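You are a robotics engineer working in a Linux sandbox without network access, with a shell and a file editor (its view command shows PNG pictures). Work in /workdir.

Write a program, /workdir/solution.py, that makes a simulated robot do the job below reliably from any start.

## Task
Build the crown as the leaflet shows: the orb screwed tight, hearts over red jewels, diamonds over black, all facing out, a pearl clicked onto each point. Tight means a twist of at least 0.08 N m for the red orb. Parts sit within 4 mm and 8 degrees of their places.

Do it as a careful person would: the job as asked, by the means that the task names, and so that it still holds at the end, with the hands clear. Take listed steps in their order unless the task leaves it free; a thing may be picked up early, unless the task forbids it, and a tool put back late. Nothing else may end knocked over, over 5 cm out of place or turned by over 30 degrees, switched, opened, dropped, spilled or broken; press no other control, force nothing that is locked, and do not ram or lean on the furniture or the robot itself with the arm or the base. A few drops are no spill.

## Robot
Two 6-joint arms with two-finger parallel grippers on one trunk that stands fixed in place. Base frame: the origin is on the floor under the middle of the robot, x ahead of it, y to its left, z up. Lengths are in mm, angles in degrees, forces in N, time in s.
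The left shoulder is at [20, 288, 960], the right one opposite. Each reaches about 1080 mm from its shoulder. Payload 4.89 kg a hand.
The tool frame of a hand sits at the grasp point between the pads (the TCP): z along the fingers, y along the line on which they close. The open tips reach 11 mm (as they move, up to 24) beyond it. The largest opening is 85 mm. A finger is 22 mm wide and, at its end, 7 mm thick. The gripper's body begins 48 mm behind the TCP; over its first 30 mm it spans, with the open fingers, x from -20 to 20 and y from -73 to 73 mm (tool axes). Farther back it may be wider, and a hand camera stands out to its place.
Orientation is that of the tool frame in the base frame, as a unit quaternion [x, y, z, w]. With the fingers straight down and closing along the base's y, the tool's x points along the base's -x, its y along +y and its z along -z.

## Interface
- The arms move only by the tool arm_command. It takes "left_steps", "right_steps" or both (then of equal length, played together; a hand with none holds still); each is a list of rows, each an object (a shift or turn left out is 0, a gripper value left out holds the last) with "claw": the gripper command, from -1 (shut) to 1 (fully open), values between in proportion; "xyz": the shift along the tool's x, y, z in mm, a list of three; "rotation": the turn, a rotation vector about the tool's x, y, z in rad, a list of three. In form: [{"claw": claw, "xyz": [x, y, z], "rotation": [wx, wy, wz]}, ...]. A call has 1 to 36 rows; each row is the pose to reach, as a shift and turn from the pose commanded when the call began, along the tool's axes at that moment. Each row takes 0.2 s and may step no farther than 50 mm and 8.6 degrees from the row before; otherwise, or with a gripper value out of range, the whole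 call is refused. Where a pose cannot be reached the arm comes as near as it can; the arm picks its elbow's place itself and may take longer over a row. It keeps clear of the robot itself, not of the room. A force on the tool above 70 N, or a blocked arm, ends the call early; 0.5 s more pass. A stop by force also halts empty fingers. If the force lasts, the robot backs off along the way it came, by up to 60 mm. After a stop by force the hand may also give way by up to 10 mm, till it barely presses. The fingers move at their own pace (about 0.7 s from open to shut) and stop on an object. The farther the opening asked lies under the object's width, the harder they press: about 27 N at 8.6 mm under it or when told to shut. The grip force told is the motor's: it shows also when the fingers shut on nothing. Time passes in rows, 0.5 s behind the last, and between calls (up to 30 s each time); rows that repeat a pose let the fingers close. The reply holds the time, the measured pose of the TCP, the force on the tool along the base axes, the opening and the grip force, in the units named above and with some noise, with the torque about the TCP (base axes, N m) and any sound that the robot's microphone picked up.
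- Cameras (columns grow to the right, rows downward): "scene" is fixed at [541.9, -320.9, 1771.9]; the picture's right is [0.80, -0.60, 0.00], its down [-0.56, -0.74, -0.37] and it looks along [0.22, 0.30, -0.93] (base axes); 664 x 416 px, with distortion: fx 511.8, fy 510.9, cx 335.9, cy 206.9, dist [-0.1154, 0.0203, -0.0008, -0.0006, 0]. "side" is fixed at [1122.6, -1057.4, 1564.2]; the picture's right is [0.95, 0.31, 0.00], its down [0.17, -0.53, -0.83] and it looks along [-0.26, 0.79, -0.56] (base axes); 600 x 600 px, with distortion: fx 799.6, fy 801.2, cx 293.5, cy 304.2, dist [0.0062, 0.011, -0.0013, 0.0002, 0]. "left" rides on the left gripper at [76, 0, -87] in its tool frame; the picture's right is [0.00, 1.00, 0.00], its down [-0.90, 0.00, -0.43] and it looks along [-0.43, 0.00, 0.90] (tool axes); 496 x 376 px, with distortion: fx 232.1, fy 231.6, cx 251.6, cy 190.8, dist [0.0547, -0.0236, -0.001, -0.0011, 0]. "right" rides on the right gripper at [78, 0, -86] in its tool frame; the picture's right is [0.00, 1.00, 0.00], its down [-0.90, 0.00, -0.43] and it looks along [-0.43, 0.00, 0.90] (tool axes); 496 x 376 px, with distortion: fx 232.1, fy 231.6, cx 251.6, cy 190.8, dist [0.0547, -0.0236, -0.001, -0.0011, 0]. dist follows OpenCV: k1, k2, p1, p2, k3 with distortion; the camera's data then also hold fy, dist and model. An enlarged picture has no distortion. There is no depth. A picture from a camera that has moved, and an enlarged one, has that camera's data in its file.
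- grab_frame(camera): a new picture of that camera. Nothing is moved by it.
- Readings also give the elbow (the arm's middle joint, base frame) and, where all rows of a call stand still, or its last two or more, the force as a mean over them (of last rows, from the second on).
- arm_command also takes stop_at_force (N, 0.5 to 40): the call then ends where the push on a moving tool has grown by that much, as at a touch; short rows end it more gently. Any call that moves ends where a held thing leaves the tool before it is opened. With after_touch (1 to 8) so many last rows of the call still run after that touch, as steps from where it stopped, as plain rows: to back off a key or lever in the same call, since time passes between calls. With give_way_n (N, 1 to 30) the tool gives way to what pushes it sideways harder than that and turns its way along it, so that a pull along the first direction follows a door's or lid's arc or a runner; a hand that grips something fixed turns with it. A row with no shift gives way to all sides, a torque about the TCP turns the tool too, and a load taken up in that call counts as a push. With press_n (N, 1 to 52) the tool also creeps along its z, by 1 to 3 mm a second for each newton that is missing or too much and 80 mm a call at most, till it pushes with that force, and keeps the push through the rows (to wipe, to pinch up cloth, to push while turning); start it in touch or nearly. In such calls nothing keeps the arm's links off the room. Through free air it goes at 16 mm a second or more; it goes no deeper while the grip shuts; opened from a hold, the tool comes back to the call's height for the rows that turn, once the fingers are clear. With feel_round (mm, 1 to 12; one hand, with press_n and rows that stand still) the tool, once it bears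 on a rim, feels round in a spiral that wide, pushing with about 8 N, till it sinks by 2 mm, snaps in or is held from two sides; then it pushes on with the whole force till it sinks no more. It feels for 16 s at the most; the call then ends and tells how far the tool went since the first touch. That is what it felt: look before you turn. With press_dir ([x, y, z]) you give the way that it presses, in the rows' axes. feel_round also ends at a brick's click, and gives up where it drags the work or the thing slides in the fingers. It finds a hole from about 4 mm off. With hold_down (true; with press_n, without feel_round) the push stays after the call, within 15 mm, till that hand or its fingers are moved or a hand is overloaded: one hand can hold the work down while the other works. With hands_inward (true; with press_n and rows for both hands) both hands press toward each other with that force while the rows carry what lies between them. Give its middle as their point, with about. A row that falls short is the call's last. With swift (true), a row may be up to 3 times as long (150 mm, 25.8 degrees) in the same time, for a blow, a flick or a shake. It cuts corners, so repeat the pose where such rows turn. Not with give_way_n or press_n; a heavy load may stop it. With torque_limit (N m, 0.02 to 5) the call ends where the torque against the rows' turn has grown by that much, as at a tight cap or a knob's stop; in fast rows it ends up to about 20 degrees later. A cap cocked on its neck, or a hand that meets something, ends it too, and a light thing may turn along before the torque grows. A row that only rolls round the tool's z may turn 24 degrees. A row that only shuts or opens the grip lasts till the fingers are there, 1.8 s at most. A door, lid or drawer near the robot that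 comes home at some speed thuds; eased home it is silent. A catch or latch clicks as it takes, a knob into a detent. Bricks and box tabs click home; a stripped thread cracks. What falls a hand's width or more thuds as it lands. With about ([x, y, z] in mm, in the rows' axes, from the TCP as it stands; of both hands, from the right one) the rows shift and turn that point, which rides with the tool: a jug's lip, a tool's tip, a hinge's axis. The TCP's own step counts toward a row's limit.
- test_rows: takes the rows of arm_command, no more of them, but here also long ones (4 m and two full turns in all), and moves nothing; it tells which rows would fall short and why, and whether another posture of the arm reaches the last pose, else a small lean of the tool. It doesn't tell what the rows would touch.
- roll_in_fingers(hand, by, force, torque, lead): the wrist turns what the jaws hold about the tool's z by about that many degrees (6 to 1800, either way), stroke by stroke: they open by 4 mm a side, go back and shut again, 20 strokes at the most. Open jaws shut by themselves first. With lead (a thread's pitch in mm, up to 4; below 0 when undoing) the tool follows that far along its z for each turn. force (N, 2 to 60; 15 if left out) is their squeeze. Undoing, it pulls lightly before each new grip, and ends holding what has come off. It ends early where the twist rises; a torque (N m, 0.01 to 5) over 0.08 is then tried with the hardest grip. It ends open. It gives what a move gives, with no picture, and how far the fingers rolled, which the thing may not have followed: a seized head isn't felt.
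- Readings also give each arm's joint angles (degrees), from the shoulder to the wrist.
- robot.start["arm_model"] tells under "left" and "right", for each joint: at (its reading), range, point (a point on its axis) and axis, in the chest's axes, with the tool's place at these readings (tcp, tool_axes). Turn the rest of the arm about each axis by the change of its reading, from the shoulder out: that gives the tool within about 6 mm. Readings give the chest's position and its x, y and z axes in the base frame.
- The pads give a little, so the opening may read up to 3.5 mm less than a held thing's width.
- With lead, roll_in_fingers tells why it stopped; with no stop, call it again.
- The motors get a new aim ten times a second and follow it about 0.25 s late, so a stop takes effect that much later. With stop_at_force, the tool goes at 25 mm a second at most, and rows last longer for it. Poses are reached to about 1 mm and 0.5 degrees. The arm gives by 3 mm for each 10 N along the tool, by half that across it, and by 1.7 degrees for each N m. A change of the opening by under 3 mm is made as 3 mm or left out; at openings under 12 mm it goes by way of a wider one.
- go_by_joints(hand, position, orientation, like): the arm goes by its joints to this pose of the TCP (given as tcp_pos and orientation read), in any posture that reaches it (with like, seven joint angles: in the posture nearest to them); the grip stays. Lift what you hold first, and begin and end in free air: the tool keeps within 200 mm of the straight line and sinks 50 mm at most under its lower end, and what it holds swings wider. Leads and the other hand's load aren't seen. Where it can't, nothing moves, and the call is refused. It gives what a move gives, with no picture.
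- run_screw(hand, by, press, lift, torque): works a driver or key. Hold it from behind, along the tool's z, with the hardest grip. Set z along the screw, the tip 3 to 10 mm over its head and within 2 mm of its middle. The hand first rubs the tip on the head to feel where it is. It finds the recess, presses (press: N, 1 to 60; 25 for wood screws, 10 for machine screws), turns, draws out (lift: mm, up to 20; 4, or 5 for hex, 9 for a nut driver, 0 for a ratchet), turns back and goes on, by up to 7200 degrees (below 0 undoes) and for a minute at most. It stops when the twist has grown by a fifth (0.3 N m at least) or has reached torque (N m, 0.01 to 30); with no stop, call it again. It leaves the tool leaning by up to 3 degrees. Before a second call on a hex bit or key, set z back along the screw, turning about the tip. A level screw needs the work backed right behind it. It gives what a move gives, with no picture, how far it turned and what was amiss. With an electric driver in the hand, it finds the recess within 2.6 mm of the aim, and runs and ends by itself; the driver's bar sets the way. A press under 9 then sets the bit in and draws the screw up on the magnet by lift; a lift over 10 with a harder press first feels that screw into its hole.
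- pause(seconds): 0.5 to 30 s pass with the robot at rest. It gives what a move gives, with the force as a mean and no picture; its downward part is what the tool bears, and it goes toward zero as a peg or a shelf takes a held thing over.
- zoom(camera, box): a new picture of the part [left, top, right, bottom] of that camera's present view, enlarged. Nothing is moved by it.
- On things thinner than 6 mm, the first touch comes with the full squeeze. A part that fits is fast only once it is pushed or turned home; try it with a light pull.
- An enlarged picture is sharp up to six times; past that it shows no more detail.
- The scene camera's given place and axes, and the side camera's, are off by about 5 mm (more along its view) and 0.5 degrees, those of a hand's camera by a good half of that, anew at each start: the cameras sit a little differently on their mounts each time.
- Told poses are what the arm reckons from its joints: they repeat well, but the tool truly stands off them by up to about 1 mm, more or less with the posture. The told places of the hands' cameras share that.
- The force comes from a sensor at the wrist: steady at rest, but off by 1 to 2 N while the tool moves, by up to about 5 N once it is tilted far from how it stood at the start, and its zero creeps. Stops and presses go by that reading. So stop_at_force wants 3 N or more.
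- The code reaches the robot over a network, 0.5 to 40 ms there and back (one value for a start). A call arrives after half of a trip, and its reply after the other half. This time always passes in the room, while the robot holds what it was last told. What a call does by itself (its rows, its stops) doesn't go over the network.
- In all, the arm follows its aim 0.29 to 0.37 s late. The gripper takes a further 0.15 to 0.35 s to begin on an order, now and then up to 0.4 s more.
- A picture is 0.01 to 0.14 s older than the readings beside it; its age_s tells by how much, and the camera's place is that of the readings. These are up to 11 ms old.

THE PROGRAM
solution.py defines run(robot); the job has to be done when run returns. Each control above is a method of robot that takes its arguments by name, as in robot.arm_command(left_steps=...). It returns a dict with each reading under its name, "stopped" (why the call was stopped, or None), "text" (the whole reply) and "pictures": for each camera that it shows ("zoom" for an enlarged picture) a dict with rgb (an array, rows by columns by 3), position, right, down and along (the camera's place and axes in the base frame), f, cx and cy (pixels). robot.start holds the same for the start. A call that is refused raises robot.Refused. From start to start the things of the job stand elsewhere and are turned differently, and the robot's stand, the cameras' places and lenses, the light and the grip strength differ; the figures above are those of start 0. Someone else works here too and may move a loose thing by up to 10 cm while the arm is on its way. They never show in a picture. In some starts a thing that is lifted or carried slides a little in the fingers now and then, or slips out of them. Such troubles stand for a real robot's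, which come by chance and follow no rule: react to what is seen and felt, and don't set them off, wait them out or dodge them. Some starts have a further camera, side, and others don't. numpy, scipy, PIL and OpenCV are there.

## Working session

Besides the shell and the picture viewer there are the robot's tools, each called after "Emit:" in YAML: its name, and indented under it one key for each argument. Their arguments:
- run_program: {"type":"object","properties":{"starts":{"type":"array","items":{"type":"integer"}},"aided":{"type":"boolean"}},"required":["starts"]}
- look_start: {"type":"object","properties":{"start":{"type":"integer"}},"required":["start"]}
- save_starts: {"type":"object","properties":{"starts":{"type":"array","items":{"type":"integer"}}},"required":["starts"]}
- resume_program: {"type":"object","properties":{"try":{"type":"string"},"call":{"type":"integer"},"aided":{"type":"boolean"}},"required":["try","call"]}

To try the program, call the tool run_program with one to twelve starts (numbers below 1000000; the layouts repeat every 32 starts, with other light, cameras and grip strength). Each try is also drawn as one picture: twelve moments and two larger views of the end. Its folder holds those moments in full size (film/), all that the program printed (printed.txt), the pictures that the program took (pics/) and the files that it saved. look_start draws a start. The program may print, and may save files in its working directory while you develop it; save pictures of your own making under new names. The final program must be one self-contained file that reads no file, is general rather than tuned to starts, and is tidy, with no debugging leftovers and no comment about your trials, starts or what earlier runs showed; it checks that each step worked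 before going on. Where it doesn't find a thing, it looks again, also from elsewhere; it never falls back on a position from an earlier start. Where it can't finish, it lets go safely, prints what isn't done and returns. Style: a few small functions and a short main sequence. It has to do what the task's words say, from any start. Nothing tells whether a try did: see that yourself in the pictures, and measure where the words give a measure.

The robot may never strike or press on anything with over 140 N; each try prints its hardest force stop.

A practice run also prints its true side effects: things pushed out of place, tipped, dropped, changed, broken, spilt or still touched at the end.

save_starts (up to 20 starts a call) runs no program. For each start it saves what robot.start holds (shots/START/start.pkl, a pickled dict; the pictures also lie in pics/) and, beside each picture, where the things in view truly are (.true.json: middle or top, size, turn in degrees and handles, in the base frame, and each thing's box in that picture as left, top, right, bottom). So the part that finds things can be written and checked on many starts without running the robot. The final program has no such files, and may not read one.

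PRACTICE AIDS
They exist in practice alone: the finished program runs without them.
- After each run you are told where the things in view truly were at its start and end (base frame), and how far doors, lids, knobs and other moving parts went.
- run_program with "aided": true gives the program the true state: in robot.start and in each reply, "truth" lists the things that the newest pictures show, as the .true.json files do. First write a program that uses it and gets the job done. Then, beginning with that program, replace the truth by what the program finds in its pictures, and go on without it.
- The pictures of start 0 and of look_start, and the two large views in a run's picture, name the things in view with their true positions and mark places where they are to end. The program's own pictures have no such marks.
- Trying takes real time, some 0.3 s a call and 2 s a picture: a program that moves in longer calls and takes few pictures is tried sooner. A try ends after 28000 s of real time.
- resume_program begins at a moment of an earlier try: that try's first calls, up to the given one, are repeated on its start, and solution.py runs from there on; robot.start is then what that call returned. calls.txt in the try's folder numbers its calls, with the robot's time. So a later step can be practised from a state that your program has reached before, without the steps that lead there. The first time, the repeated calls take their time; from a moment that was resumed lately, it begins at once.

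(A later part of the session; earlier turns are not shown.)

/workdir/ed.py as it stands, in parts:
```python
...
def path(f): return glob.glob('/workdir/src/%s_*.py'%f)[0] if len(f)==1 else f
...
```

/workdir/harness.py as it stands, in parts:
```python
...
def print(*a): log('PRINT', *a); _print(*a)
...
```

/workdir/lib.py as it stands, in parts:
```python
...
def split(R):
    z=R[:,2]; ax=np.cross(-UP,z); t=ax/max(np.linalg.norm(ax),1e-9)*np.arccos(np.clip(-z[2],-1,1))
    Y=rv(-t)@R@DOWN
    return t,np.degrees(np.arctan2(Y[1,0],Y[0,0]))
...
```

View /workdir/v/s1063.png

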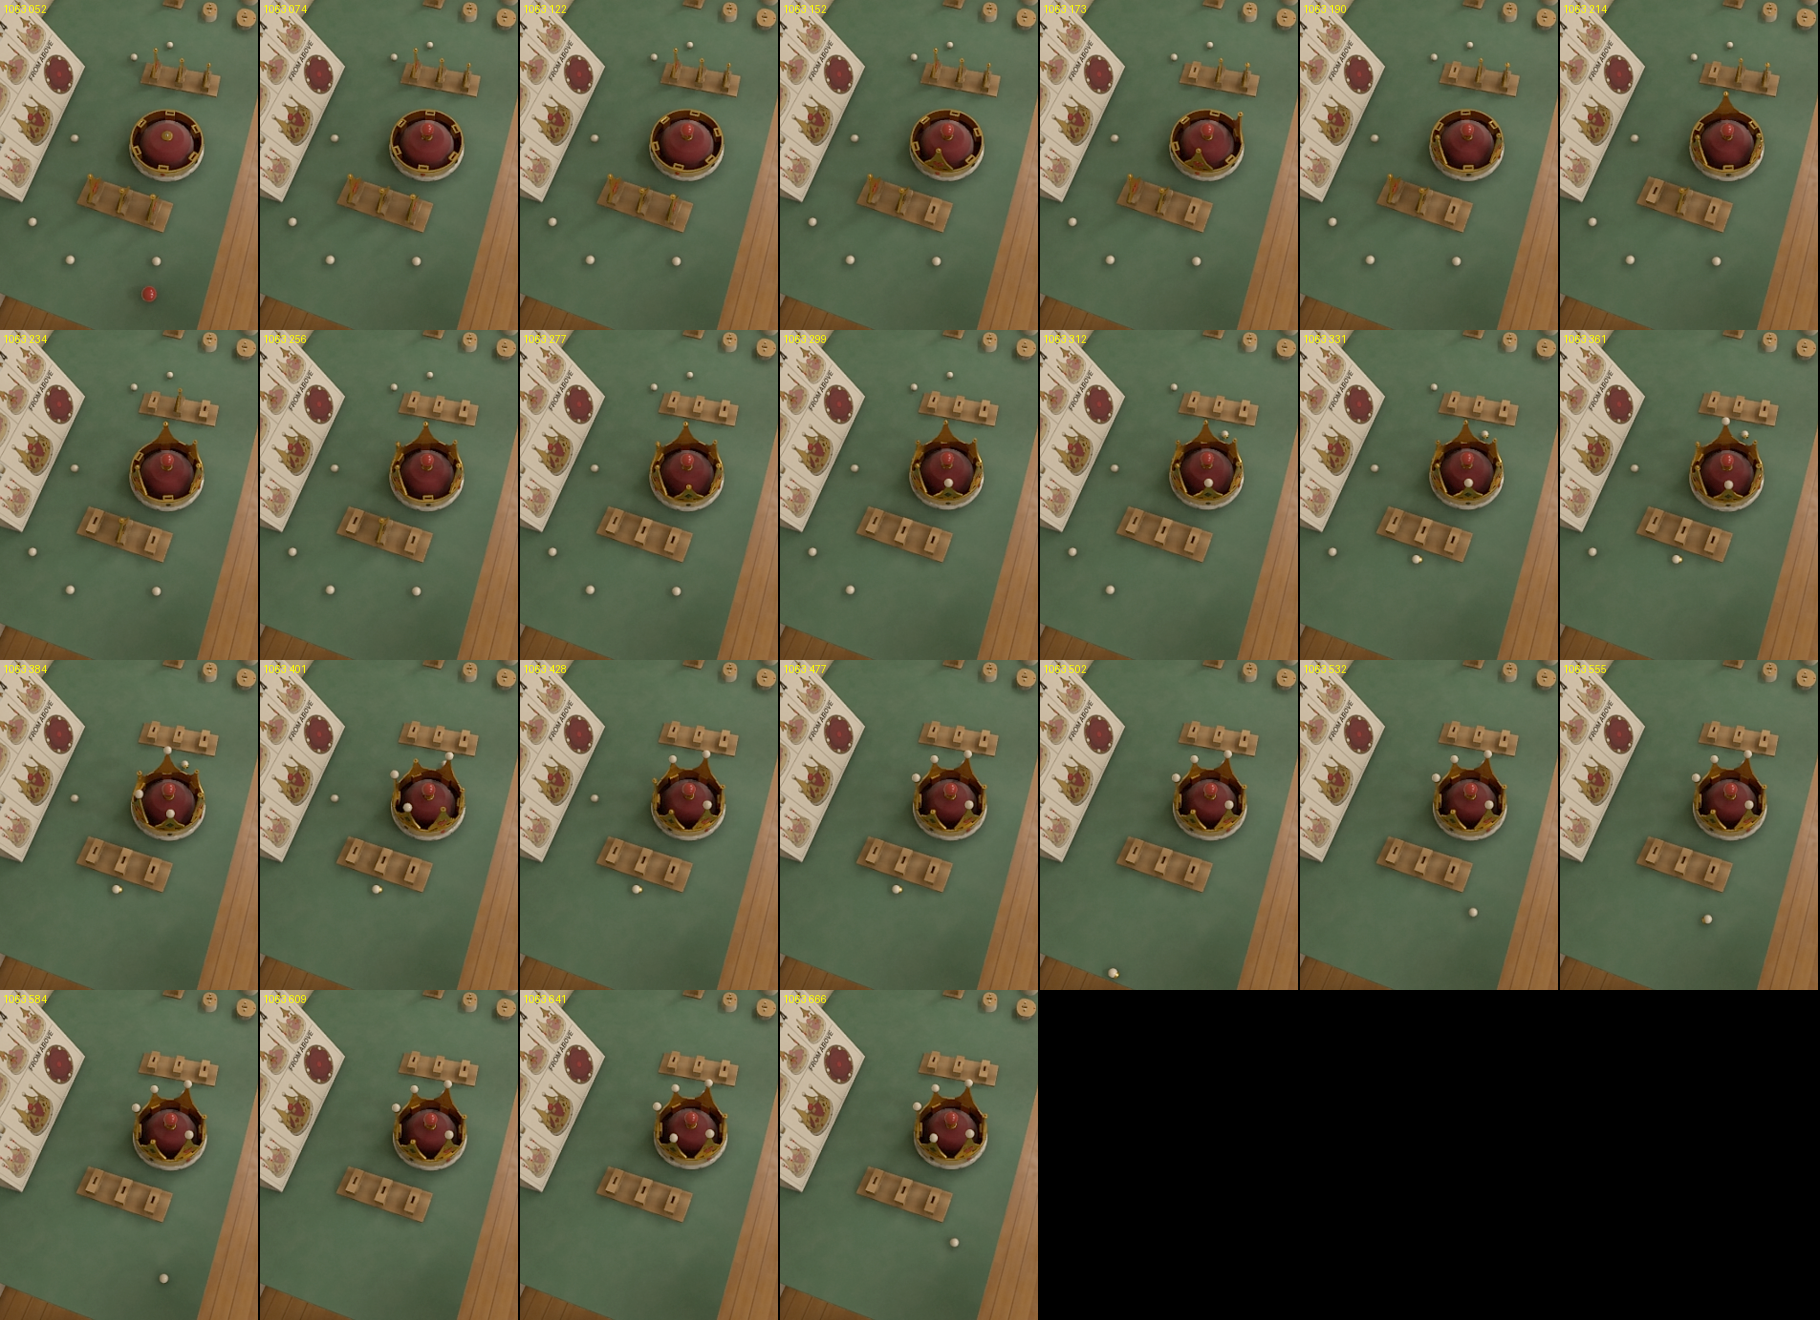

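View /workdir/v/s1061.png

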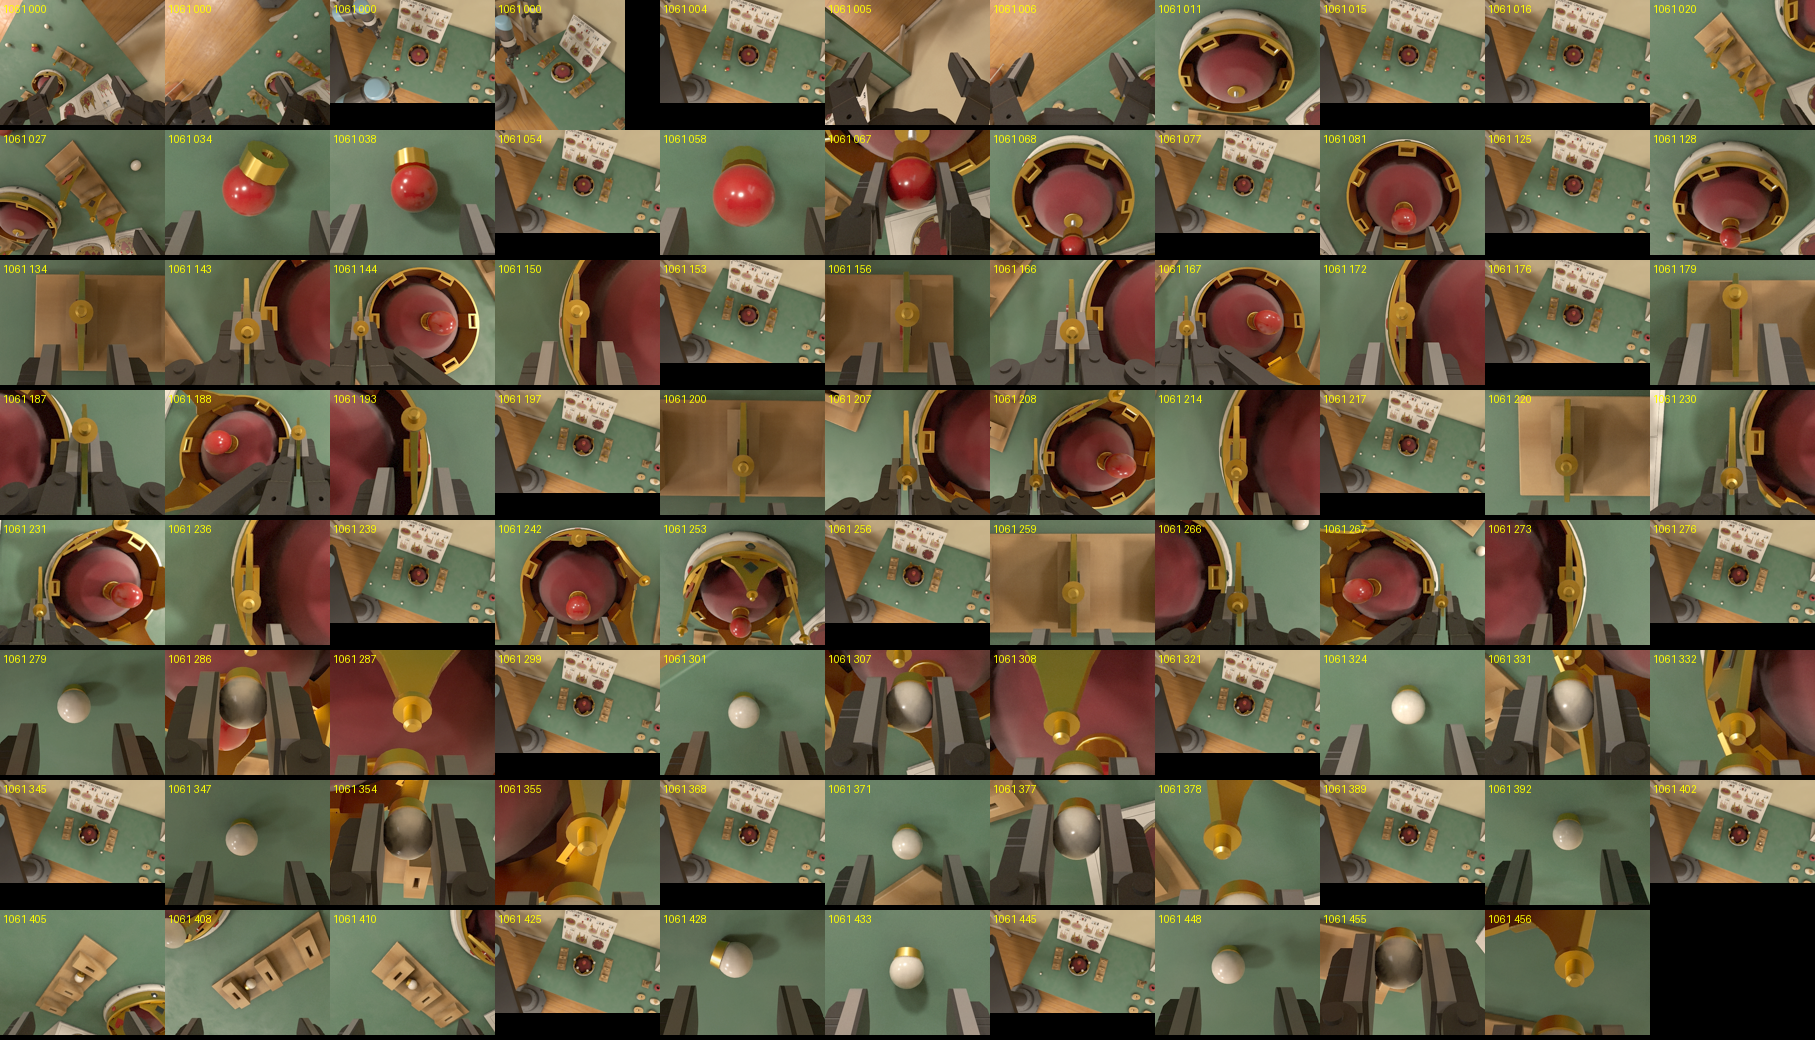

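View /workdir/v/s1064.png

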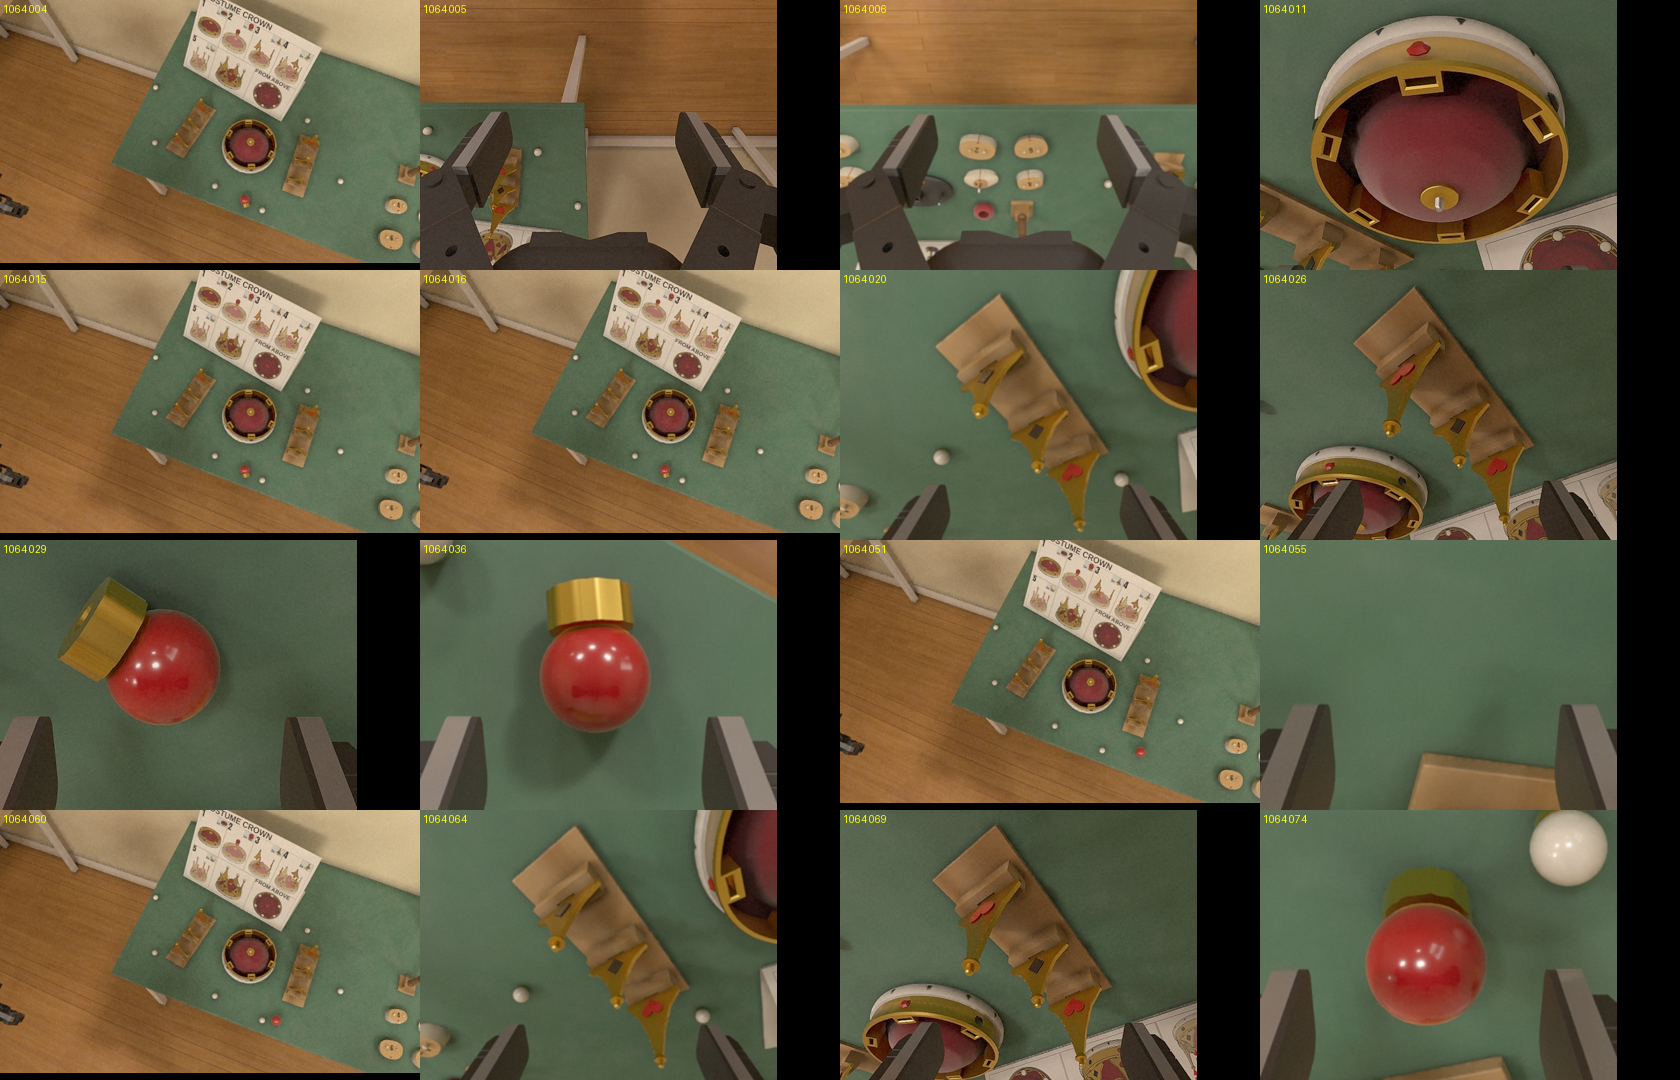

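Emit:
run_program:
  starts: [1072,1073,1074,1075,1076,1077,1078,1079,1080,1081,1082,1083]

```text
start 1072: the program ran to its end; ended at 880 s after 357 calls; force stops 0; side effects: none; picture: runs/041_start1072/film.png
truly, at the start (base frame, mm): crown band middle [848.0, -95.0, 776.0], turned 21.0 degrees; tall heart point middle [748.0, 90.0, 799.0], turned -90.0 degrees; short diamond point middle [736.0, -342.0, 788.0], turned -76.0 degrees; tall heart point middle [888.0, 90.0, 799.0], turned -90.0 degrees; short diamond point middle [818.0, 90.0, 788.0], turned -90.0 degrees; tall heart point middle [872.0, -309.0, 799.0], turned -76.0 degrees; short diamond point middle [804.0, -326.0, 788.0], turned -76.0 degrees; pearl middle [927.0, 270.0, 750.0], turned 93.0 degrees; pearl middle [673.0, -417.0, 750.0], turned -157.0 degrees; pearl middle [640.0, 150.0, 750.0], turned 58.0 degrees; pearl middle [850.0, -501.0, 750.0], turned 42.0 degrees; pearl middle [685.0, 49.0, 750.0], turned 84.0 degrees; pearl middle [918.0, -437.0, 750.0], turned 7.0 degrees; red orb middle [661.0, -135.0, 754.0], turned -126.0 degrees; slotted block middle [804.0, -326.0, 753.0], turned -76.0 degrees
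truly, at the end (base frame, mm): crown band middle [851.0, -95.0, 776.0], turned 16.0 degrees; tall heart point middle [905.0, -40.0, 818.0], turned 136.0 degrees; short diamond point middle [797.0, -150.0, 807.0], turned -44.0 degrees; tall heart point middle [871.0, -169.0, 818.0], turned 16.0 degrees; short diamond point middle [830.0, -22.0, 807.0], turned -164.0 degrees; tall heart point middle [777.0, -76.0, 818.0], turned -104.0 degrees; short diamond point middle [925.0, -114.0, 807.0], turned 76.0 degrees; pearl middle [905.0, -40.0, 874.0], turned 58.0 degrees; pearl middle [797.0, -150.0, 852.0], turned -132.0 degrees; pearl middle [830.0, -22.0, 852.0], turned 44.0 degrees; pearl middle [871.0, -169.0, 874.0], turned 87.0 degrees; pearl middle [777.0, -76.0, 874.0], turned 50.0 degrees; pearl middle [925.0, -114.0, 852.0], turned 32.0 degrees; red orb middle [851.0, -95.0, 823.0], turned -157.0 degrees
The crown is built.

start 1073: the program ran to its end; ended at 1032 s after 403 calls; force stops 0; side effects: none; picture: runs/041_start1073/film.png
truly, at the start (base frame, mm): crown band middle [901.0, -23.0, 776.0], turned 96.0 degrees; tall heart point middle [694.0, 216.0, 799.0], turned -94.0 degrees; short diamond point middle [759.0, -246.0, 788.0], turned -83.0 degrees; tall heart point middle [834.0, 207.0, 799.0], turned -94.0 degrees; short diamond point middle [764.0, 211.0, 788.0], turned -94.0 degrees; tall heart point middle [898.0, -228.0, 799.0], turned -83.0 degrees; short diamond point middle [828.0, -237.0, 788.0], turned -83.0 degrees; pearl middle [736.0, 23.0, 750.0], turned -75.0 degrees; pearl middle [657.0, -277.0, 750.0], turned 157.0 degrees; pearl middle [752.0, 70.0, 750.0], turned 123.0 degrees; pearl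 middle [907.0, -157.0, 750.0], turned 169.0 degrees; pearl middle [684.0, 46.0, 750.0], turned -21.0 degrees; pearl middle [717.0, -79.0, 750.0], turned -19.0 degrees; red orb middle [710.0, -26.0, 754.0], turned -1.0 degrees; slotted block middle [764.0, 211.0, 753.0], turned -94.0 degrees; slotted block middle [828.0, -237.0, 753.0], turned -83.0 degrees
truly, at the end (base frame, mm): crown band middle [904.0, -24.0, 776.0], turned -11.0 degrees; tall heart point middle [976.0, 1.0, 818.0], turned 109.0 degrees; short diamond point middle [832.0, -48.0, 807.0], turned -71.0 degrees; tall heart point middle [889.0, -99.0, 818.0], turned -11.0 degrees; short diamond point middle [919.0, 52.0, 807.0], turned 169.0 degrees; tall heart point middle [847.0, 27.0, 818.0], turned -131.0 degrees; short diamond point middle [962.0, -74.0, 807.0], turned 49.0 degrees; pearl middle [976.0, 1.0, 874.0], turned -76.0 degrees; pearl middle [832.0, -48.0, 852.0], turned 178.0 degrees; pearl middle [919.0, 52.0, 852.0], turned 122.0 degrees; pearl middle [962.0, -74.0, 852.0], turned 127.0 degrees; pearl middle [847.0, 27.0, 874.0], turned -24.0 degrees; pearl middle [889.0, -99.0, 874.0], turned -21.0 degrees; red orb middle [904.0, -24.0, 823.0], turned 40.0 degrees
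The crown is built.

start 1074: the program ran to its end; ended at 970 s after 379 calls; force stops 0; side effects: none; picture: runs/041_start1074/film.png
truly, at the start (base frame, mm): crown band middle [788.0, 50.0, 776.0], turned 154.0 degrees; tall heart point middle [749.0, 248.0, 799.0], turned -95.0 degrees; short diamond point middle [743.0, -155.0, 788.0], turned -86.0 degrees; tall heart point middle [888.0, 235.0, 799.0], turned -95.0 degrees; short diamond point middle [819.0, 242.0, 788.0], turned -95.0 degrees; tall heart point middle [883.0, -146.0, 799.0], turned -86.0 degrees; short diamond point middle [813.0, -151.0, 788.0], turned -86.0 degrees; pearl middle [989.0, 245.0, 750.0], turned 163.0 degrees; pearl middle [960.0, -318.0, 750.0], turned 88.0 degrees; pearl middle [731.0, 339.0, 750.0], turned 63.0 degrees; pearl middle [844.0, -292.0, 750.0], turned 115.0 degrees; pearl middle [671.0, 228.0, 750.0], turned -137.0 degrees; pearl middle [945.0, -55.0, 750.0], turned -56.0 degrees; red orb middle [661.0, -111.0, 754.0], turned 153.0 degrees; slotted block middle [813.0, -151.0, 753.0], turned -86.0 degrees; rib section middle [688.0, -471.0, 754.0], turned -82.0 degrees
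truly, at the end (base frame, mm): crown band middle [790.0, 50.0, 776.0], turned 145.0 degrees; tall heart point middle [714.0, 56.0, 818.0], turned -95.0 degrees; short diamond point middle [867.0, 44.0, 807.0], turned 85.0 degrees; tall heart point middle [823.0, -19.0, 818.0], turned 25.0 degrees; short diamond point middle [757.0, 119.0, 807.0], turned -155.0 degrees; tall heart point middle [833.0, 113.0, 818.0], turned 145.0 degrees; short diamond point middle [747.0, -13.0, 807.0], turned -35.0 degrees; pearl middle [867.0, 44.0, 852.0], turned 138.0 degrees; pearl middle [823.0, -19.0, 874.0], turned 122.0 degrees; pearl middle [833.0, 113.0, 874.0], turned 39.0 degrees; pearl middle [747.0, -13.0, 852.0], turned 130.0 degrees; pearl middle [757.0, 119.0, 852.0], turned -142.0 degrees; pearl middle [714.0, 56.0, 874.0], turned -35.0 degrees; red orb middle [790.0, 50.0, 823.0], turned -177.0 degrees
Trouble: the pearl is not where it was expected
The crown is built.

start 1075: the program ran to its end; ended at 951 s after 380 calls; force stops 0; side effects: none; picture: runs/041_start1075/film.png
truly, at the start (base frame, mm): crown band middle [866.0, 32.0, 776.0], turned -110.0 degrees; tall heart point middle [741.0, 206.0, 799.0], turned -81.0 degrees; short diamond point middle [782.0, -213.0, 788.0], turned -62.0 degrees; tall heart point middle [880.0, 227.0, 799.0], turned -81.0 degrees; short diamond point middle [810.0, 216.0, 788.0], turned -81.0 degrees; tall heart point middle [906.0, -148.0, 799.0], turned -62.0 degrees; short diamond point middle [844.0, -180.0, 788.0], turned -62.0 degrees; pearl middle [791.0, 412.0, 750.0], turned 88.0 degrees; pearl middle [689.0, -315.0, 750.0], turned -171.0 degrees; pearl middle [907.0,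 337.0, 750.0], turned -30.0 degrees; pearl middle [889.0, -290.0, 750.0], turned 37.0 degrees; pearl middle [1007.0, 249.0, 750.0], turned 169.0 degrees; pearl middle [997.0, -231.0, 750.0], turned -107.0 degrees; red orb middle [698.0, -195.0, 754.0], turned -99.0 degrees; slotted block middle [810.0, 216.0, 753.0], turned -81.0 degrees; rib section middle [738.0, -471.0, 754.0], turned -82.0 degrees
truly, at the end (base frame, mm): crown band middle [870.0, 33.0, 776.0], turned 117.0 degrees; tall heart point middle [938.0, 68.0, 818.0], turned 117.0 degrees; short diamond point middle [801.0, -1.0, 807.0], turned -63.0 degrees; tall heart point middle [865.0, -43.0, 818.0], turned -3.0 degrees; short diamond point middle [874.0, 110.0, 807.0], turned 177.0 degrees; tall heart point middle [805.0, 75.0, 818.0], turned -123.0 degrees; short diamond point middle [933.0, -9.0, 807.0], turned 57.0 degrees; pearl middle [874.0, 110.0, 852.0], turned 53.0 degrees; pearl middle [801.0, -1.0, 852.0], turned -139.0 degrees; pearl middle [805.0, 75.0, 874.0], turned -61.0 degrees; pearl middle [865.0, -43.0, 874.0], turned 64.0 degrees; pearl middle [938.0, 68.0, 874.0], turned 152.0 degrees; pearl middle [933.0, -9.0, 852.0], turned -99.0 degrees; red orb middle [870.0, 33.0, 823.0], turned 86.0 degrees
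The crown is built.

start 1076: the program ran to its end; ended at 1110 s after 424 calls; force stops 0; side effects: none; picture: runs/041_start1076/film.png
truly, at the start (base frame, mm): crown band middle [838.0, -50.0, 776.0], turned 56.0 degrees; tall heart point middle [778.0, 136.0, 799.0], turned -90.0 degrees; short diamond point middle [809.0, -237.0, 788.0], turned -96.0 degrees; tall heart point middle [918.0, 135.0, 799.0], turned -90.0 degrees; short diamond point middle [848.0, 135.0, 788.0], turned -90.0 degrees; tall heart point middle [948.0, -253.0, 799.0], turned -96.0 degrees; short diamond point middle [878.0, -245.0, 788.0], turned -96.0 degrees; pearl middle [995.0, 9.0, 750.0], turned 79.0 degrees; pearl middle [704.0, -365.0, 750.0], turned 54.0 degrees; pearl middle [703.0, 198.0, 750.0], turned 69.0 degrees; pearl middle [817.0, -372.0, 750.0], turned -38.0 degrees; pearl middle [1003.0, 76.0, 750.0], turned -56.0 degrees; pearl middle [721.0, -300.0, 750.0], turned 107.0 degrees; red orb middle [701.0, -245.0, 754.0], turned -178.0 degrees
truly, at the end (base frame, mm): crown band middle [801.0, -28.0, 776.0], turned -20.0 degrees; tall heart point middle [752.0, 31.0, 818.0], turned -140.0 degrees; short diamond point middle [851.0, -86.0, 807.0], turned 40.0 degrees; tall heart point middle [775.0, -100.0, 818.0], turned -20.0 degrees; short diamond point middle [827.0, 44.0, 807.0], turned 160.0 degrees; tall heart point middle [877.0, -14.0, 818.0], turned 100.0 degrees; short diamond point middle [726.0, -41.0, 807.0], turned -80.0 degrees; pearl middle [851.0, -86.0, 852.0], turned 43.0 degrees; pearl middle [726.0, -41.0, 852.0], turned 44.0 degrees; pearl middle [827.0, 44.0, 852.0], turned 18.0 degrees; pearl middle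 [752.0, 31.0, 874.0], turned -47.0 degrees; pearl middle [877.0, -14.0, 874.0], turned -106.0 degrees; pearl middle [775.0, -100.0, 874.0], turned 98.0 degrees; red orb middle [801.0, -28.0, 823.0], turned 112.0 degrees
Trouble: the pearl is not where it was expected
The crown is built.

start 1077: the program ran to its end; ended at 1017 s after 403 calls; force stops 0; side effects: none; picture: runs/041_start1077/film.png
truly, at the start (base frame, mm): crown band middle [808.0, 64.0, 776.0], turned 6.0 degrees; tall heart point middle [792.0, 243.0, 799.0], turned -87.0 degrees; short diamond point middle [743.0, -94.0, 788.0], turned -94.0 degrees; tall heart point middle [931.0, 251.0, 799.0], turned -87.0 degrees; short diamond point middle [862.0, 247.0, 788.0], turned -87.0 degrees; tall heart point middle [883.0, -105.0, 799.0], turned -94.0 degrees; short diamond point middle [813.0, -100.0, 788.0], turned -94.0 degrees; pearl middle [979.0, 347.0, 750.0], turned -55.0 degrees; pearl middle [985.0, -35.0, 750.0], turned -60.0 degrees; pearl middle [663.0, 229.0, 750.0], turned -161.0 degrees; pearl middle [794.0, -270.0, 750.0], turned 92.0 degrees; pearl middle [766.0, 412.0, 750.0], turned 144.0 degrees; pearl middle [754.0, -299.0, 750.0], turned 136.0 degrees; red orb middle [854.0, -252.0, 754.0], turned -27.0 degrees; slotted block middle [813.0, -100.0, 753.0], turned -94.0 degrees; rib section middle [688.0, -421.0, 754.0], turned -82.0 degrees
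truly, at the end (base frame, mm): crown band middle [809.0, 66.0, 776.0], turned -158.0 degrees; tall heart point middle [885.0, 55.0, 818.0], turned 82.0 degrees; short diamond point middle [734.0, 77.0, 807.0], turned -98.0 degrees; tall heart point middle [781.0, 137.0, 818.0], turned -158.0 degrees; short diamond point middle [857.0, 126.0, 807.0], turned 142.0 degrees; tall heart point middle [763.0, 6.0, 818.0], turned -38.0 degrees; short diamond point middle [838.0, -5.0, 807.0], turned 22.0 degrees; pearl middle [857.0, 126.0, 852.0], turned -82.0 degrees; pearl middle [885.0, 55.0, 874.0], turned -44.0 degrees; pearl middle [734.0, 77.0, 852.0], turned -69.0 degrees; pearl middle [838.0, -5.0, 852.0], turned 124.0 degrees; pearl middle [781.0, 137.0, 874.0], turned 116.0 degrees; pearl middle [763.0, 6.0, 874.0], turned 167.0 degrees; red orb middle [809.0, 66.0, 823.0], turned 54.0 degrees
The crown is built.

start 1078: the program ran to its end; ended at 1114 s after 435 calls; force stops 0; side effects: none; picture: runs/041_start1078/film.png
truly, at the start (base frame, mm): crown band middle [839.0, 17.0, 776.0], turned -180.0 degrees; tall heart point middle [668.0, 191.0, 799.0], turned -82.0 degrees; short diamond point middle [719.0, -160.0, 788.0], turned -90.0 degrees; tall heart point middle [806.0, 211.0, 799.0], turned -82.0 degrees; short diamond point middle [737.0, 201.0, 788.0], turned -82.0 degrees; tall heart point middle [859.0, -161.0, 799.0], turned -90.0 degrees; short diamond point middle [789.0, -161.0, 788.0], turned -90.0 degrees; pearl middle [978.0, 26.0, 750.0], turned 21.0 degrees; pearl middle [656.0, 42.0, 750.0], turned -37.0 degrees; pearl middle [731.0, 331.0, 750.0], turned -29.0 degrees; pearl middle [641.0,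 -237.0, 750.0], turned -36.0 degrees; pearl middle [781.0, 304.0, 750.0], turned 170.0 degrees; pearl middle [749.0, -277.0, 750.0], turned 14.0 degrees; red orb middle [728.0, -382.0, 754.0], turned 29.0 degrees; slotted block middle [737.0, 201.0, 753.0], turned -82.0 degrees
truly, at the end (base frame, mm): crown band middle [814.0, -18.0, 776.0], turned 82.0 degrees; tall heart point middle [785.0, 53.0, 818.0], turned -158.0 degrees; short diamond point middle [738.0, -8.0, 807.0], turned -98.0 degrees; tall heart point middle [767.0, -79.0, 818.0], turned -38.0 degrees; short diamond point middle [861.0, 42.0, 807.0], turned 142.0 degrees; tall heart point middle [890.0, -29.0, 818.0], turned 82.0 degrees; short diamond point middle [843.0, -90.0, 807.0], turned 22.0 degrees; pearl middle [843.0, -90.0, 852.0], turned 58.0 degrees; pearl middle [785.0, 53.0, 874.0], turned -104.0 degrees; pearl middle [861.0, 42.0, 852.0], turned -117.0 degrees; pearl middle [738.0, -8.0, 852.0], turned -63.0 degrees; pearl middle [890.0, -29.0, 874.0], turned 82.0 degrees; pearl middle [767.0, -79.0, 874.0], turned -13.0 degrees; red orb middle [814.0, -18.0, 823.0], turned 111.0 degrees
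Trouble: the left hand was stopped: stopped in row 15 (left hand): the held thing left the tool; the commanded pose is now the measured one
Trouble: the orb is not where it was expected
The crown is built.

start 1079: the program ran to its end; ended at 1052 s after 416 calls; force stops 0; side effects: none; picture: runs/041_start1079/film.png
truly, at the start (base frame, mm): crown band middle [905.0, -17.0, 776.0], turned -117.0 degrees; tall heart point middle [797.0, 188.0, 799.0], turned -94.0 degrees; short diamond point middle [743.0, -213.0, 788.0], turned -93.0 degrees; tall heart point middle [936.0, 178.0, 799.0], turned -94.0 degrees; short diamond point middle [867.0, 183.0, 788.0], turned -94.0 degrees; tall heart point middle [882.0, -222.0, 799.0], turned -93.0 degrees; short diamond point middle [812.0, -218.0, 788.0], turned -93.0 degrees; pearl middle [716.0, 373.0, 750.0], turned 19.0 degrees; pearl middle [803.0, -401.0, 750.0], turned 160.0 degrees; pearl middle [632.0, 111.0, 750.0], turned 55.0 degrees; pearl middle [736.0, -63.0, 750.0], turned 142.0 degrees; pearl middle [952.0, 334.0, 750.0], turned -47.0 degrees; pearl middle [676.0, -101.0, 750.0], turned -74.0 degrees; red orb middle [753.0, 325.0, 754.0], turned -14.0 degrees; rib section middle [688.0, -521.0, 754.0], turned -82.0 degrees; slotted block middle [812.0, -218.0, 753.0], turned -93.0 degrees
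truly, at the end (base frame, mm): crown band middle [907.0, -16.0, 776.0], turned 106.0 degrees; tall heart point middle [980.0, 5.0, 818.0], turned 106.0 degrees; short diamond point middle [833.0, -37.0, 807.0], turned -74.0 degrees; tall heart point middle [888.0, -90.0, 818.0], turned -14.0 degrees; short diamond point middle [925.0, 58.0, 807.0], turned 166.0 degrees; tall heart point middle [852.0, 37.0, 818.0], turned -134.0 degrees; short diamond point middle [961.0, -70.0, 807.0], turned 46.0 degrees; pearl middle [925.0, 58.0, 852.0], turned -5.0 degrees; pearl middle [888.0, -90.0, 874.0], turned -167.0 degrees; pearl middle [852.0, 37.0, 874.0], turned 50.0 degrees; pearl middle [961.0, -70.0, 852.0], turned 159.0 degrees; pearl middle [980.0, 5.0, 874.0], turned -71.0 degrees; pearl middle [833.0, -37.0, 852.0], turned -78.0 degrees; red orb middle [907.0, -16.0, 823.0], turned 14.0 degrees
The crown is built.

start 1080: the program ran to its end; ended at 947 s after 386 calls; force stops 0; side effects: none; picture: runs/041_start1080/film.png
truly, at the start (base frame, mm): crown band middle [783.0, 25.0, 776.0], turned 170.0 degrees; tall heart point middle [748.0, 190.0, 799.0], turned -90.0 degrees; short diamond point middle [716.0, -177.0, 788.0], turned -93.0 degrees; tall heart point middle [888.0, 190.0, 799.0], turned -90.0 degrees; short diamond point middle [818.0, 190.0, 788.0], turned -90.0 degrees; tall heart point middle [856.0, -184.0, 799.0], turned -93.0 degrees; short diamond point middle [786.0, -181.0, 788.0], turned -93.0 degrees; pearl middle [891.0, 272.0, 750.0], turned 125.0 degrees; pearl middle [901.0, -383.0, 750.0], turned -53.0 degrees; pearl middle [657.0, 177.0, 750.0], turned 104.0 degrees; pearl middle [979.0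, -119.0, 750.0], turned -133.0 degrees; pearl middle [674.0, 273.0, 750.0], turned 132.0 degrees; pearl middle [742.0, -292.0, 750.0], turned 177.0 degrees; red orb middle [630.0, -150.0, 754.0], turned 84.0 degrees; slotted block middle [818.0, 190.0, 753.0], turned -90.0 degrees; slotted block middle [786.0, -181.0, 753.0], turned -93.0 degrees
truly, at the end (base frame, mm): crown band middle [782.0, 24.0, 776.0], turned -7.0 degrees; tall heart point middle [853.0, 54.0, 818.0], turned 113.0 degrees; short diamond point middle [711.0, -5.0, 807.0], turned -67.0 degrees; tall heart point middle [772.0, -51.0, 818.0], turned -7.0 degrees; short diamond point middle [843.0, -22.0, 807.0], turned 53.0 degrees; tall heart point middle [721.0, 71.0, 818.0], turned -127.0 degrees; short diamond point middle [791.0, 100.0, 807.0], turned 173.0 degrees; pearl middle [853.0, 54.0, 874.0], turned 108.0 degrees; pearl middle [843.0, -22.0, 852.0], turned -10.0 degrees; pearl middle [721.0, 71.0, 874.0], turned 88.0 degrees; pearl middle [711.0, -5.0, 852.0], turned -130.0 degrees; pearl middle [791.0, 100.0, 852.0], turned 114.0 degrees; pearl middle [772.0, -51.0, 874.0], turned -162.0 degrees; red orb middle [782.0, 24.0, 823.0], turned 38.0 degrees
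Trouble: the pearl is not where it was expected
The crown is built.

start 1081: the program ran to its end; ended at 1001 s after 393 calls; force stops 0; side effects: none; picture: runs/041_start1081/film.png
truly, at the start (base frame, mm): crown band middle [791.0, -36.0, 776.0], turned 180.0 degrees; tall heart point middle [735.0, 193.0, 799.0], turned -89.0 degrees; short diamond point middle [725.0, -249.0, 788.0], turned -67.0 degrees; tall heart point middle [875.0, 196.0, 799.0], turned -89.0 degrees; short diamond point middle [805.0, 195.0, 788.0], turned -89.0 degrees; tall heart point middle [853.0, -194.0, 799.0], turned -67.0 degrees; short diamond point middle [789.0, -221.0, 788.0], turned -67.0 degrees; pearl middle [721.0, 286.0, 750.0], turned 34.0 degrees; pearl middle [966.0, -197.0, 750.0], turned -121.0 degrees; pearl middle [828.0, 329.0, 750.0], turned -9.0 degrees; pearl middle [637.0, -32.0, 750.0], turned 114.0 degrees; pearl middle [915.0, 46.0, 750.0], turned -108.0 degrees; pearl middle [636.0, -389.0, 750.0], turned -49.0 degrees; red orb middle [627.0, -136.0, 754.0], turned 117.0 degrees; rib section middle [688.0, -521.0, 754.0], turned -82.0 degrees; belly section middle [803.0, -520.0, 754.0], turned -78.0 degrees
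truly, at the end (base frame, mm): crown band middle [792.0, -36.0, 776.0], turned 118.0 degrees; tall heart point middle [728.0, 5.0, 818.0], turned -122.0 degrees; short diamond point middle [724.0, -71.0, 807.0], turned -62.0 degrees; tall heart point middle [789.0, -112.0, 818.0], turned -2.0 degrees; short diamond point middle [857.0, -77.0, 807.0], turned 58.0 degrees; tall heart point middle [860.0, 0.0, 818.0], turned 118.0 degrees; short diamond point middle [795.0, 41.0, 807.0], turned 178.0 degrees; pearl middle [795.0, 41.0, 852.0], turned 2.0 degrees; pearl middle [857.0, -77.0, 852.0], turned -112.0 degrees; pearl middle [728.0, 5.0, 874.0], turned -44.0 degrees; pearl middle [724.0, -71.0, 852.0], turned 121.0 degrees; pearl middle [860.0, 0.0, 874.0], turned -58.0 degrees; pearl middle [789.0, -112.0, 874.0], turned -20.0 degrees; red orb middle [792.0, -36.0, 823.0], turned 123.0 degrees
The crown is built.

start 1082: the program ran to its end; ended at 1045 s after 416 calls; force stops 0; side effects: none; picture: runs/041_start1082/film.png
truly, at the start (base frame, mm): crown band middle [895.0, -8.0, 776.0], turned -6.0 degrees; tall heart point middle [675.0, 191.0, 799.0], turned -100.0 degrees; short diamond point middle [752.0, -170.0, 788.0], turned -90.0 degrees; tall heart point middle [813.0, 167.0, 799.0], turned -100.0 degrees; short diamond point middle [744.0, 179.0, 788.0], turned -100.0 degrees; tall heart point middle [892.0, -171.0, 799.0], turned -90.0 degrees; short diamond point middle [822.0, -171.0, 788.0], turned -90.0 degrees; pearl middle [725.0, 314.0, 750.0], turned -41.0 degrees; pearl middle [955.0, -299.0, 750.0], turned -154.0 degrees; pearl middle [649.0, 316.0, 750.0], turned 9.0 degrees; pearl middle [755.0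, -85.0, 750.0], turned -119.0 degrees; pearl middle [899.0, 153.0, 750.0], turned -158.0 degrees; pearl middle [814.0, -417.0, 750.0], turned -60.0 degrees; red orb middle [720.0, 65.0, 754.0], turned -81.0 degrees; rib section middle [688.0, -521.0, 754.0], turned -82.0 degrees; belly section middle [803.0, -520.0, 754.0], turned -78.0 degrees
truly, at the end (base frame, mm): crown band middle [896.0, -8.0, 776.0], turned 109.0 degrees; tall heart point middle [881.0, -84.0, 818.0], turned -11.0 degrees; short diamond point middle [823.0, -33.0, 807.0], turned -71.0 degrees; tall heart point middle [968.0, 16.0, 818.0], turned 109.0 degrees; short diamond point middle [910.0, 67.0, 807.0], turned 169.0 degrees; tall heart point middle [838.0, 41.0, 818.0], turned -131.0 degrees; short diamond point middle [954.0, -58.0, 807.0], turned 49.0 degrees; pearl middle [910.0, 67.0, 852.0], turned -62.0 degrees; pearl middle [954.0, -58.0, 852.0], turned -116.0 degrees; pearl middle [838.0, 41.0, 874.0], turned -9.0 degrees; pearl middle [823.0, -33.0, 852.0], turned -120.0 degrees; pearl middle [968.0, 16.0, 874.0], turned -179.0 degrees; pearl middle [881.0, -84.0, 874.0], turned -20.0 degrees; red orb middle [896.0, -8.0, 823.0], turned -79.0 degrees
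The crown is built.

start 1083: the program ran to its end; ended at 1608 s after 541 calls; force stops 0; side effects: none; picture: runs/041_start1083/film.png
truly, at the start (base frame, mm): crown band middle [821.0, -24.0, 776.0], turned 7.0 degrees; tall heart point middle [745.0, 177.0, 799.0], turned -53.0 degrees; short diamond point middle [767.0, -196.0, 788.0], turned -90.0 degrees; tall heart point middle [857.0, 261.0, 799.0], turned -53.0 degrees; short diamond point middle [801.0, 219.0, 788.0], turned -53.0 degrees; tall heart point middle [907.0, -196.0, 799.0], turned -90.0 degrees; short diamond point middle [837.0, -196.0, 788.0], turned -90.0 degrees; pearl middle [738.0, 368.0, 750.0], turned 129.0 degrees; pearl middle [824.0, -278.0, 750.0], turned 4.0 degrees; pearl middle [633.0, -37.0, 750.0], turned -137.0 degrees; pearl middle [889.0, -300.0, 750.0], turned -108.0 degrees; pearl middle [943.0, 150.0, 750.0], turned -16.0 degrees; pearl middle [895.0, -367.0, 750.0], turned 50.0 degrees; red orb middle [652.0, -223.0, 754.0], turned -17.0 degrees; rib section middle [688.0, -521.0, 754.0], turned -82.0 degrees; slotted block middle [837.0, -196.0, 753.0], turned -90.0 degrees
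truly, at the end (base frame, mm): crown band middle [826.0, -24.0, 776.0], turned -156.0 degrees; tall heart point middle [902.0, -32.0, 818.0], turned 84.0 degrees; short diamond point middle [749.0, -17.0, 807.0], turned -96.0 degrees; tall heart point middle [794.0, 45.0, 818.0], turned -156.0 degrees; short diamond point middle [858.0, -94.0, 807.0], turned 24.0 degrees; tall heart point middle [781.0, -87.0, 818.0], turned -36.0 degrees; short diamond point middle [870.0, 38.0, 807.0], turned 144.0 degrees; pearl middle [794.0, 45.0, 874.0], turned 72.0 degrees; pearl middle [781.0, -87.0, 874.0], turned 24.0 degrees; pearl middle [749.0, -17.0, 852.0], turned -144.0 degrees; pearl middle [858.0, -94.0, 852.0], turned 179.0 degrees; pearl middle [870.0, 38.0, 852.0], turned -31.0 degrees; pearl middle [827.0, -247.0, 749.0], turned 84.0 degrees; red orb middle [826.0, -24.0, 823.0], turned 34.0 degrees
Trouble: the left hand was stopped: stopped in row 4 (left hand): the held thing left the tool; the commanded pose is now the measured one
Trouble: the diamond is not in the fingers
Trouble: the right hand was stopped: stopped in row 9 (right hand): the held thing left the tool; the commanded pose is now the measured one
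Trouble: the right hand was stopped: stopped in row 11 (right hand): the held thing left the tool; the commanded pose is now the measured one
Trouble: no pearl can be brought to the crown
Trouble: no pearl can be brought to the crown
Trouble: no pearl can be brought to the crown
Trouble: no pearl can be brought to the crown
Trouble: no pearl can be brought to the crown
Trouble: no pearl can be brought to the crown
Trouble: no pearl can be brought to the crown
Trouble: no pearl can be brought to the crown
Trouble: no pearl can be brought to the crown
Trouble: no pearl can be brought to the crown
Trouble: no pearl can be brought to the crown
Trouble: no pearl can be brought to the crown
Trouble: no pearl can be brought to the crown
Not done: pearl
```

```bash
cd /workdir && export OMP_NUM_THREADS=1 && cat > sheet.py <<'E'
import glob,os,json,numpy as np
from PIL import Image, ImageDraw
def sheet(fs,out,cols,size,crop=None):
    rows=(len(fs)+cols-1)//cols
    W=Image.new('RGB',(cols*size[0],rows*size[1]))
    for i,f in enumerate(fs):
        im=Image.open(f).convert('RGB')
        if crop: im=im.crop(crop)
        s=min(size[0]/im.width,size[1]/im.height); im=im.resize((int(im.width*s),int(im.height*s)),Image.LANCZOS)
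        a=np.asarray(im).astype(float); im=Image.fromarray((255*(a/255)**0.7).astype('uint8'))
        ImageDraw.Draw(im).text((3,3),f.split('start')[1][:4]+' '+os.path.basename(f)[:3],fill='yellow')
        W.paste(im,(size[0]*(i%cols),size[1]*(i//cols)))
    W.save(out)
E
python3 - <<'E'
from sheet import *
fs=sorted(glob.glob('runs/041_start1083/pics/*.png')); print(len(fs),[os.path.basename(f)[:-4] for f in fs[-62:]])
sheet(fs[-62:-14],'v/a.png',8,(225,170))
E
```

```text
117 ['287_zoom', '289_zoom', '292_zoom', '301_scene', '304_zoom', '308_zoom', '311_zoom', '315_zoom', '317_zoom', '320_zoom', '335_scene', '338_zoom', '343_zoom', '345_zoom', '351_zoom', '359_zoom', '360_zoom', '367_zoom', '371_scene', '373_zoom', '380_zoom', '381_zoom', '393_scene', '396_zoom', '402_zoom', '403_zoom', '415_scene', '418_zoom', '424_zoom', '425_zoom', '438_scene', '441_zoom', '451_scene', '454_zoom', '464_scene', '467_zoom', '473_zoom', '474_zoom', '487_scene', '490_zoom', '493_zoom', '497_zoom', '512_scene', '515_zoom', '518_zoom', '531_scene', '534_zoom', '540_zoom', '541_zoom', '552_scene', '555_scene', '558_scene', '561_scene', '564_scene', '567_scene', '570_scene', '573_scene', '576_scene', '579_scene', '582_scene', '585_scene', '588_scene']
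```

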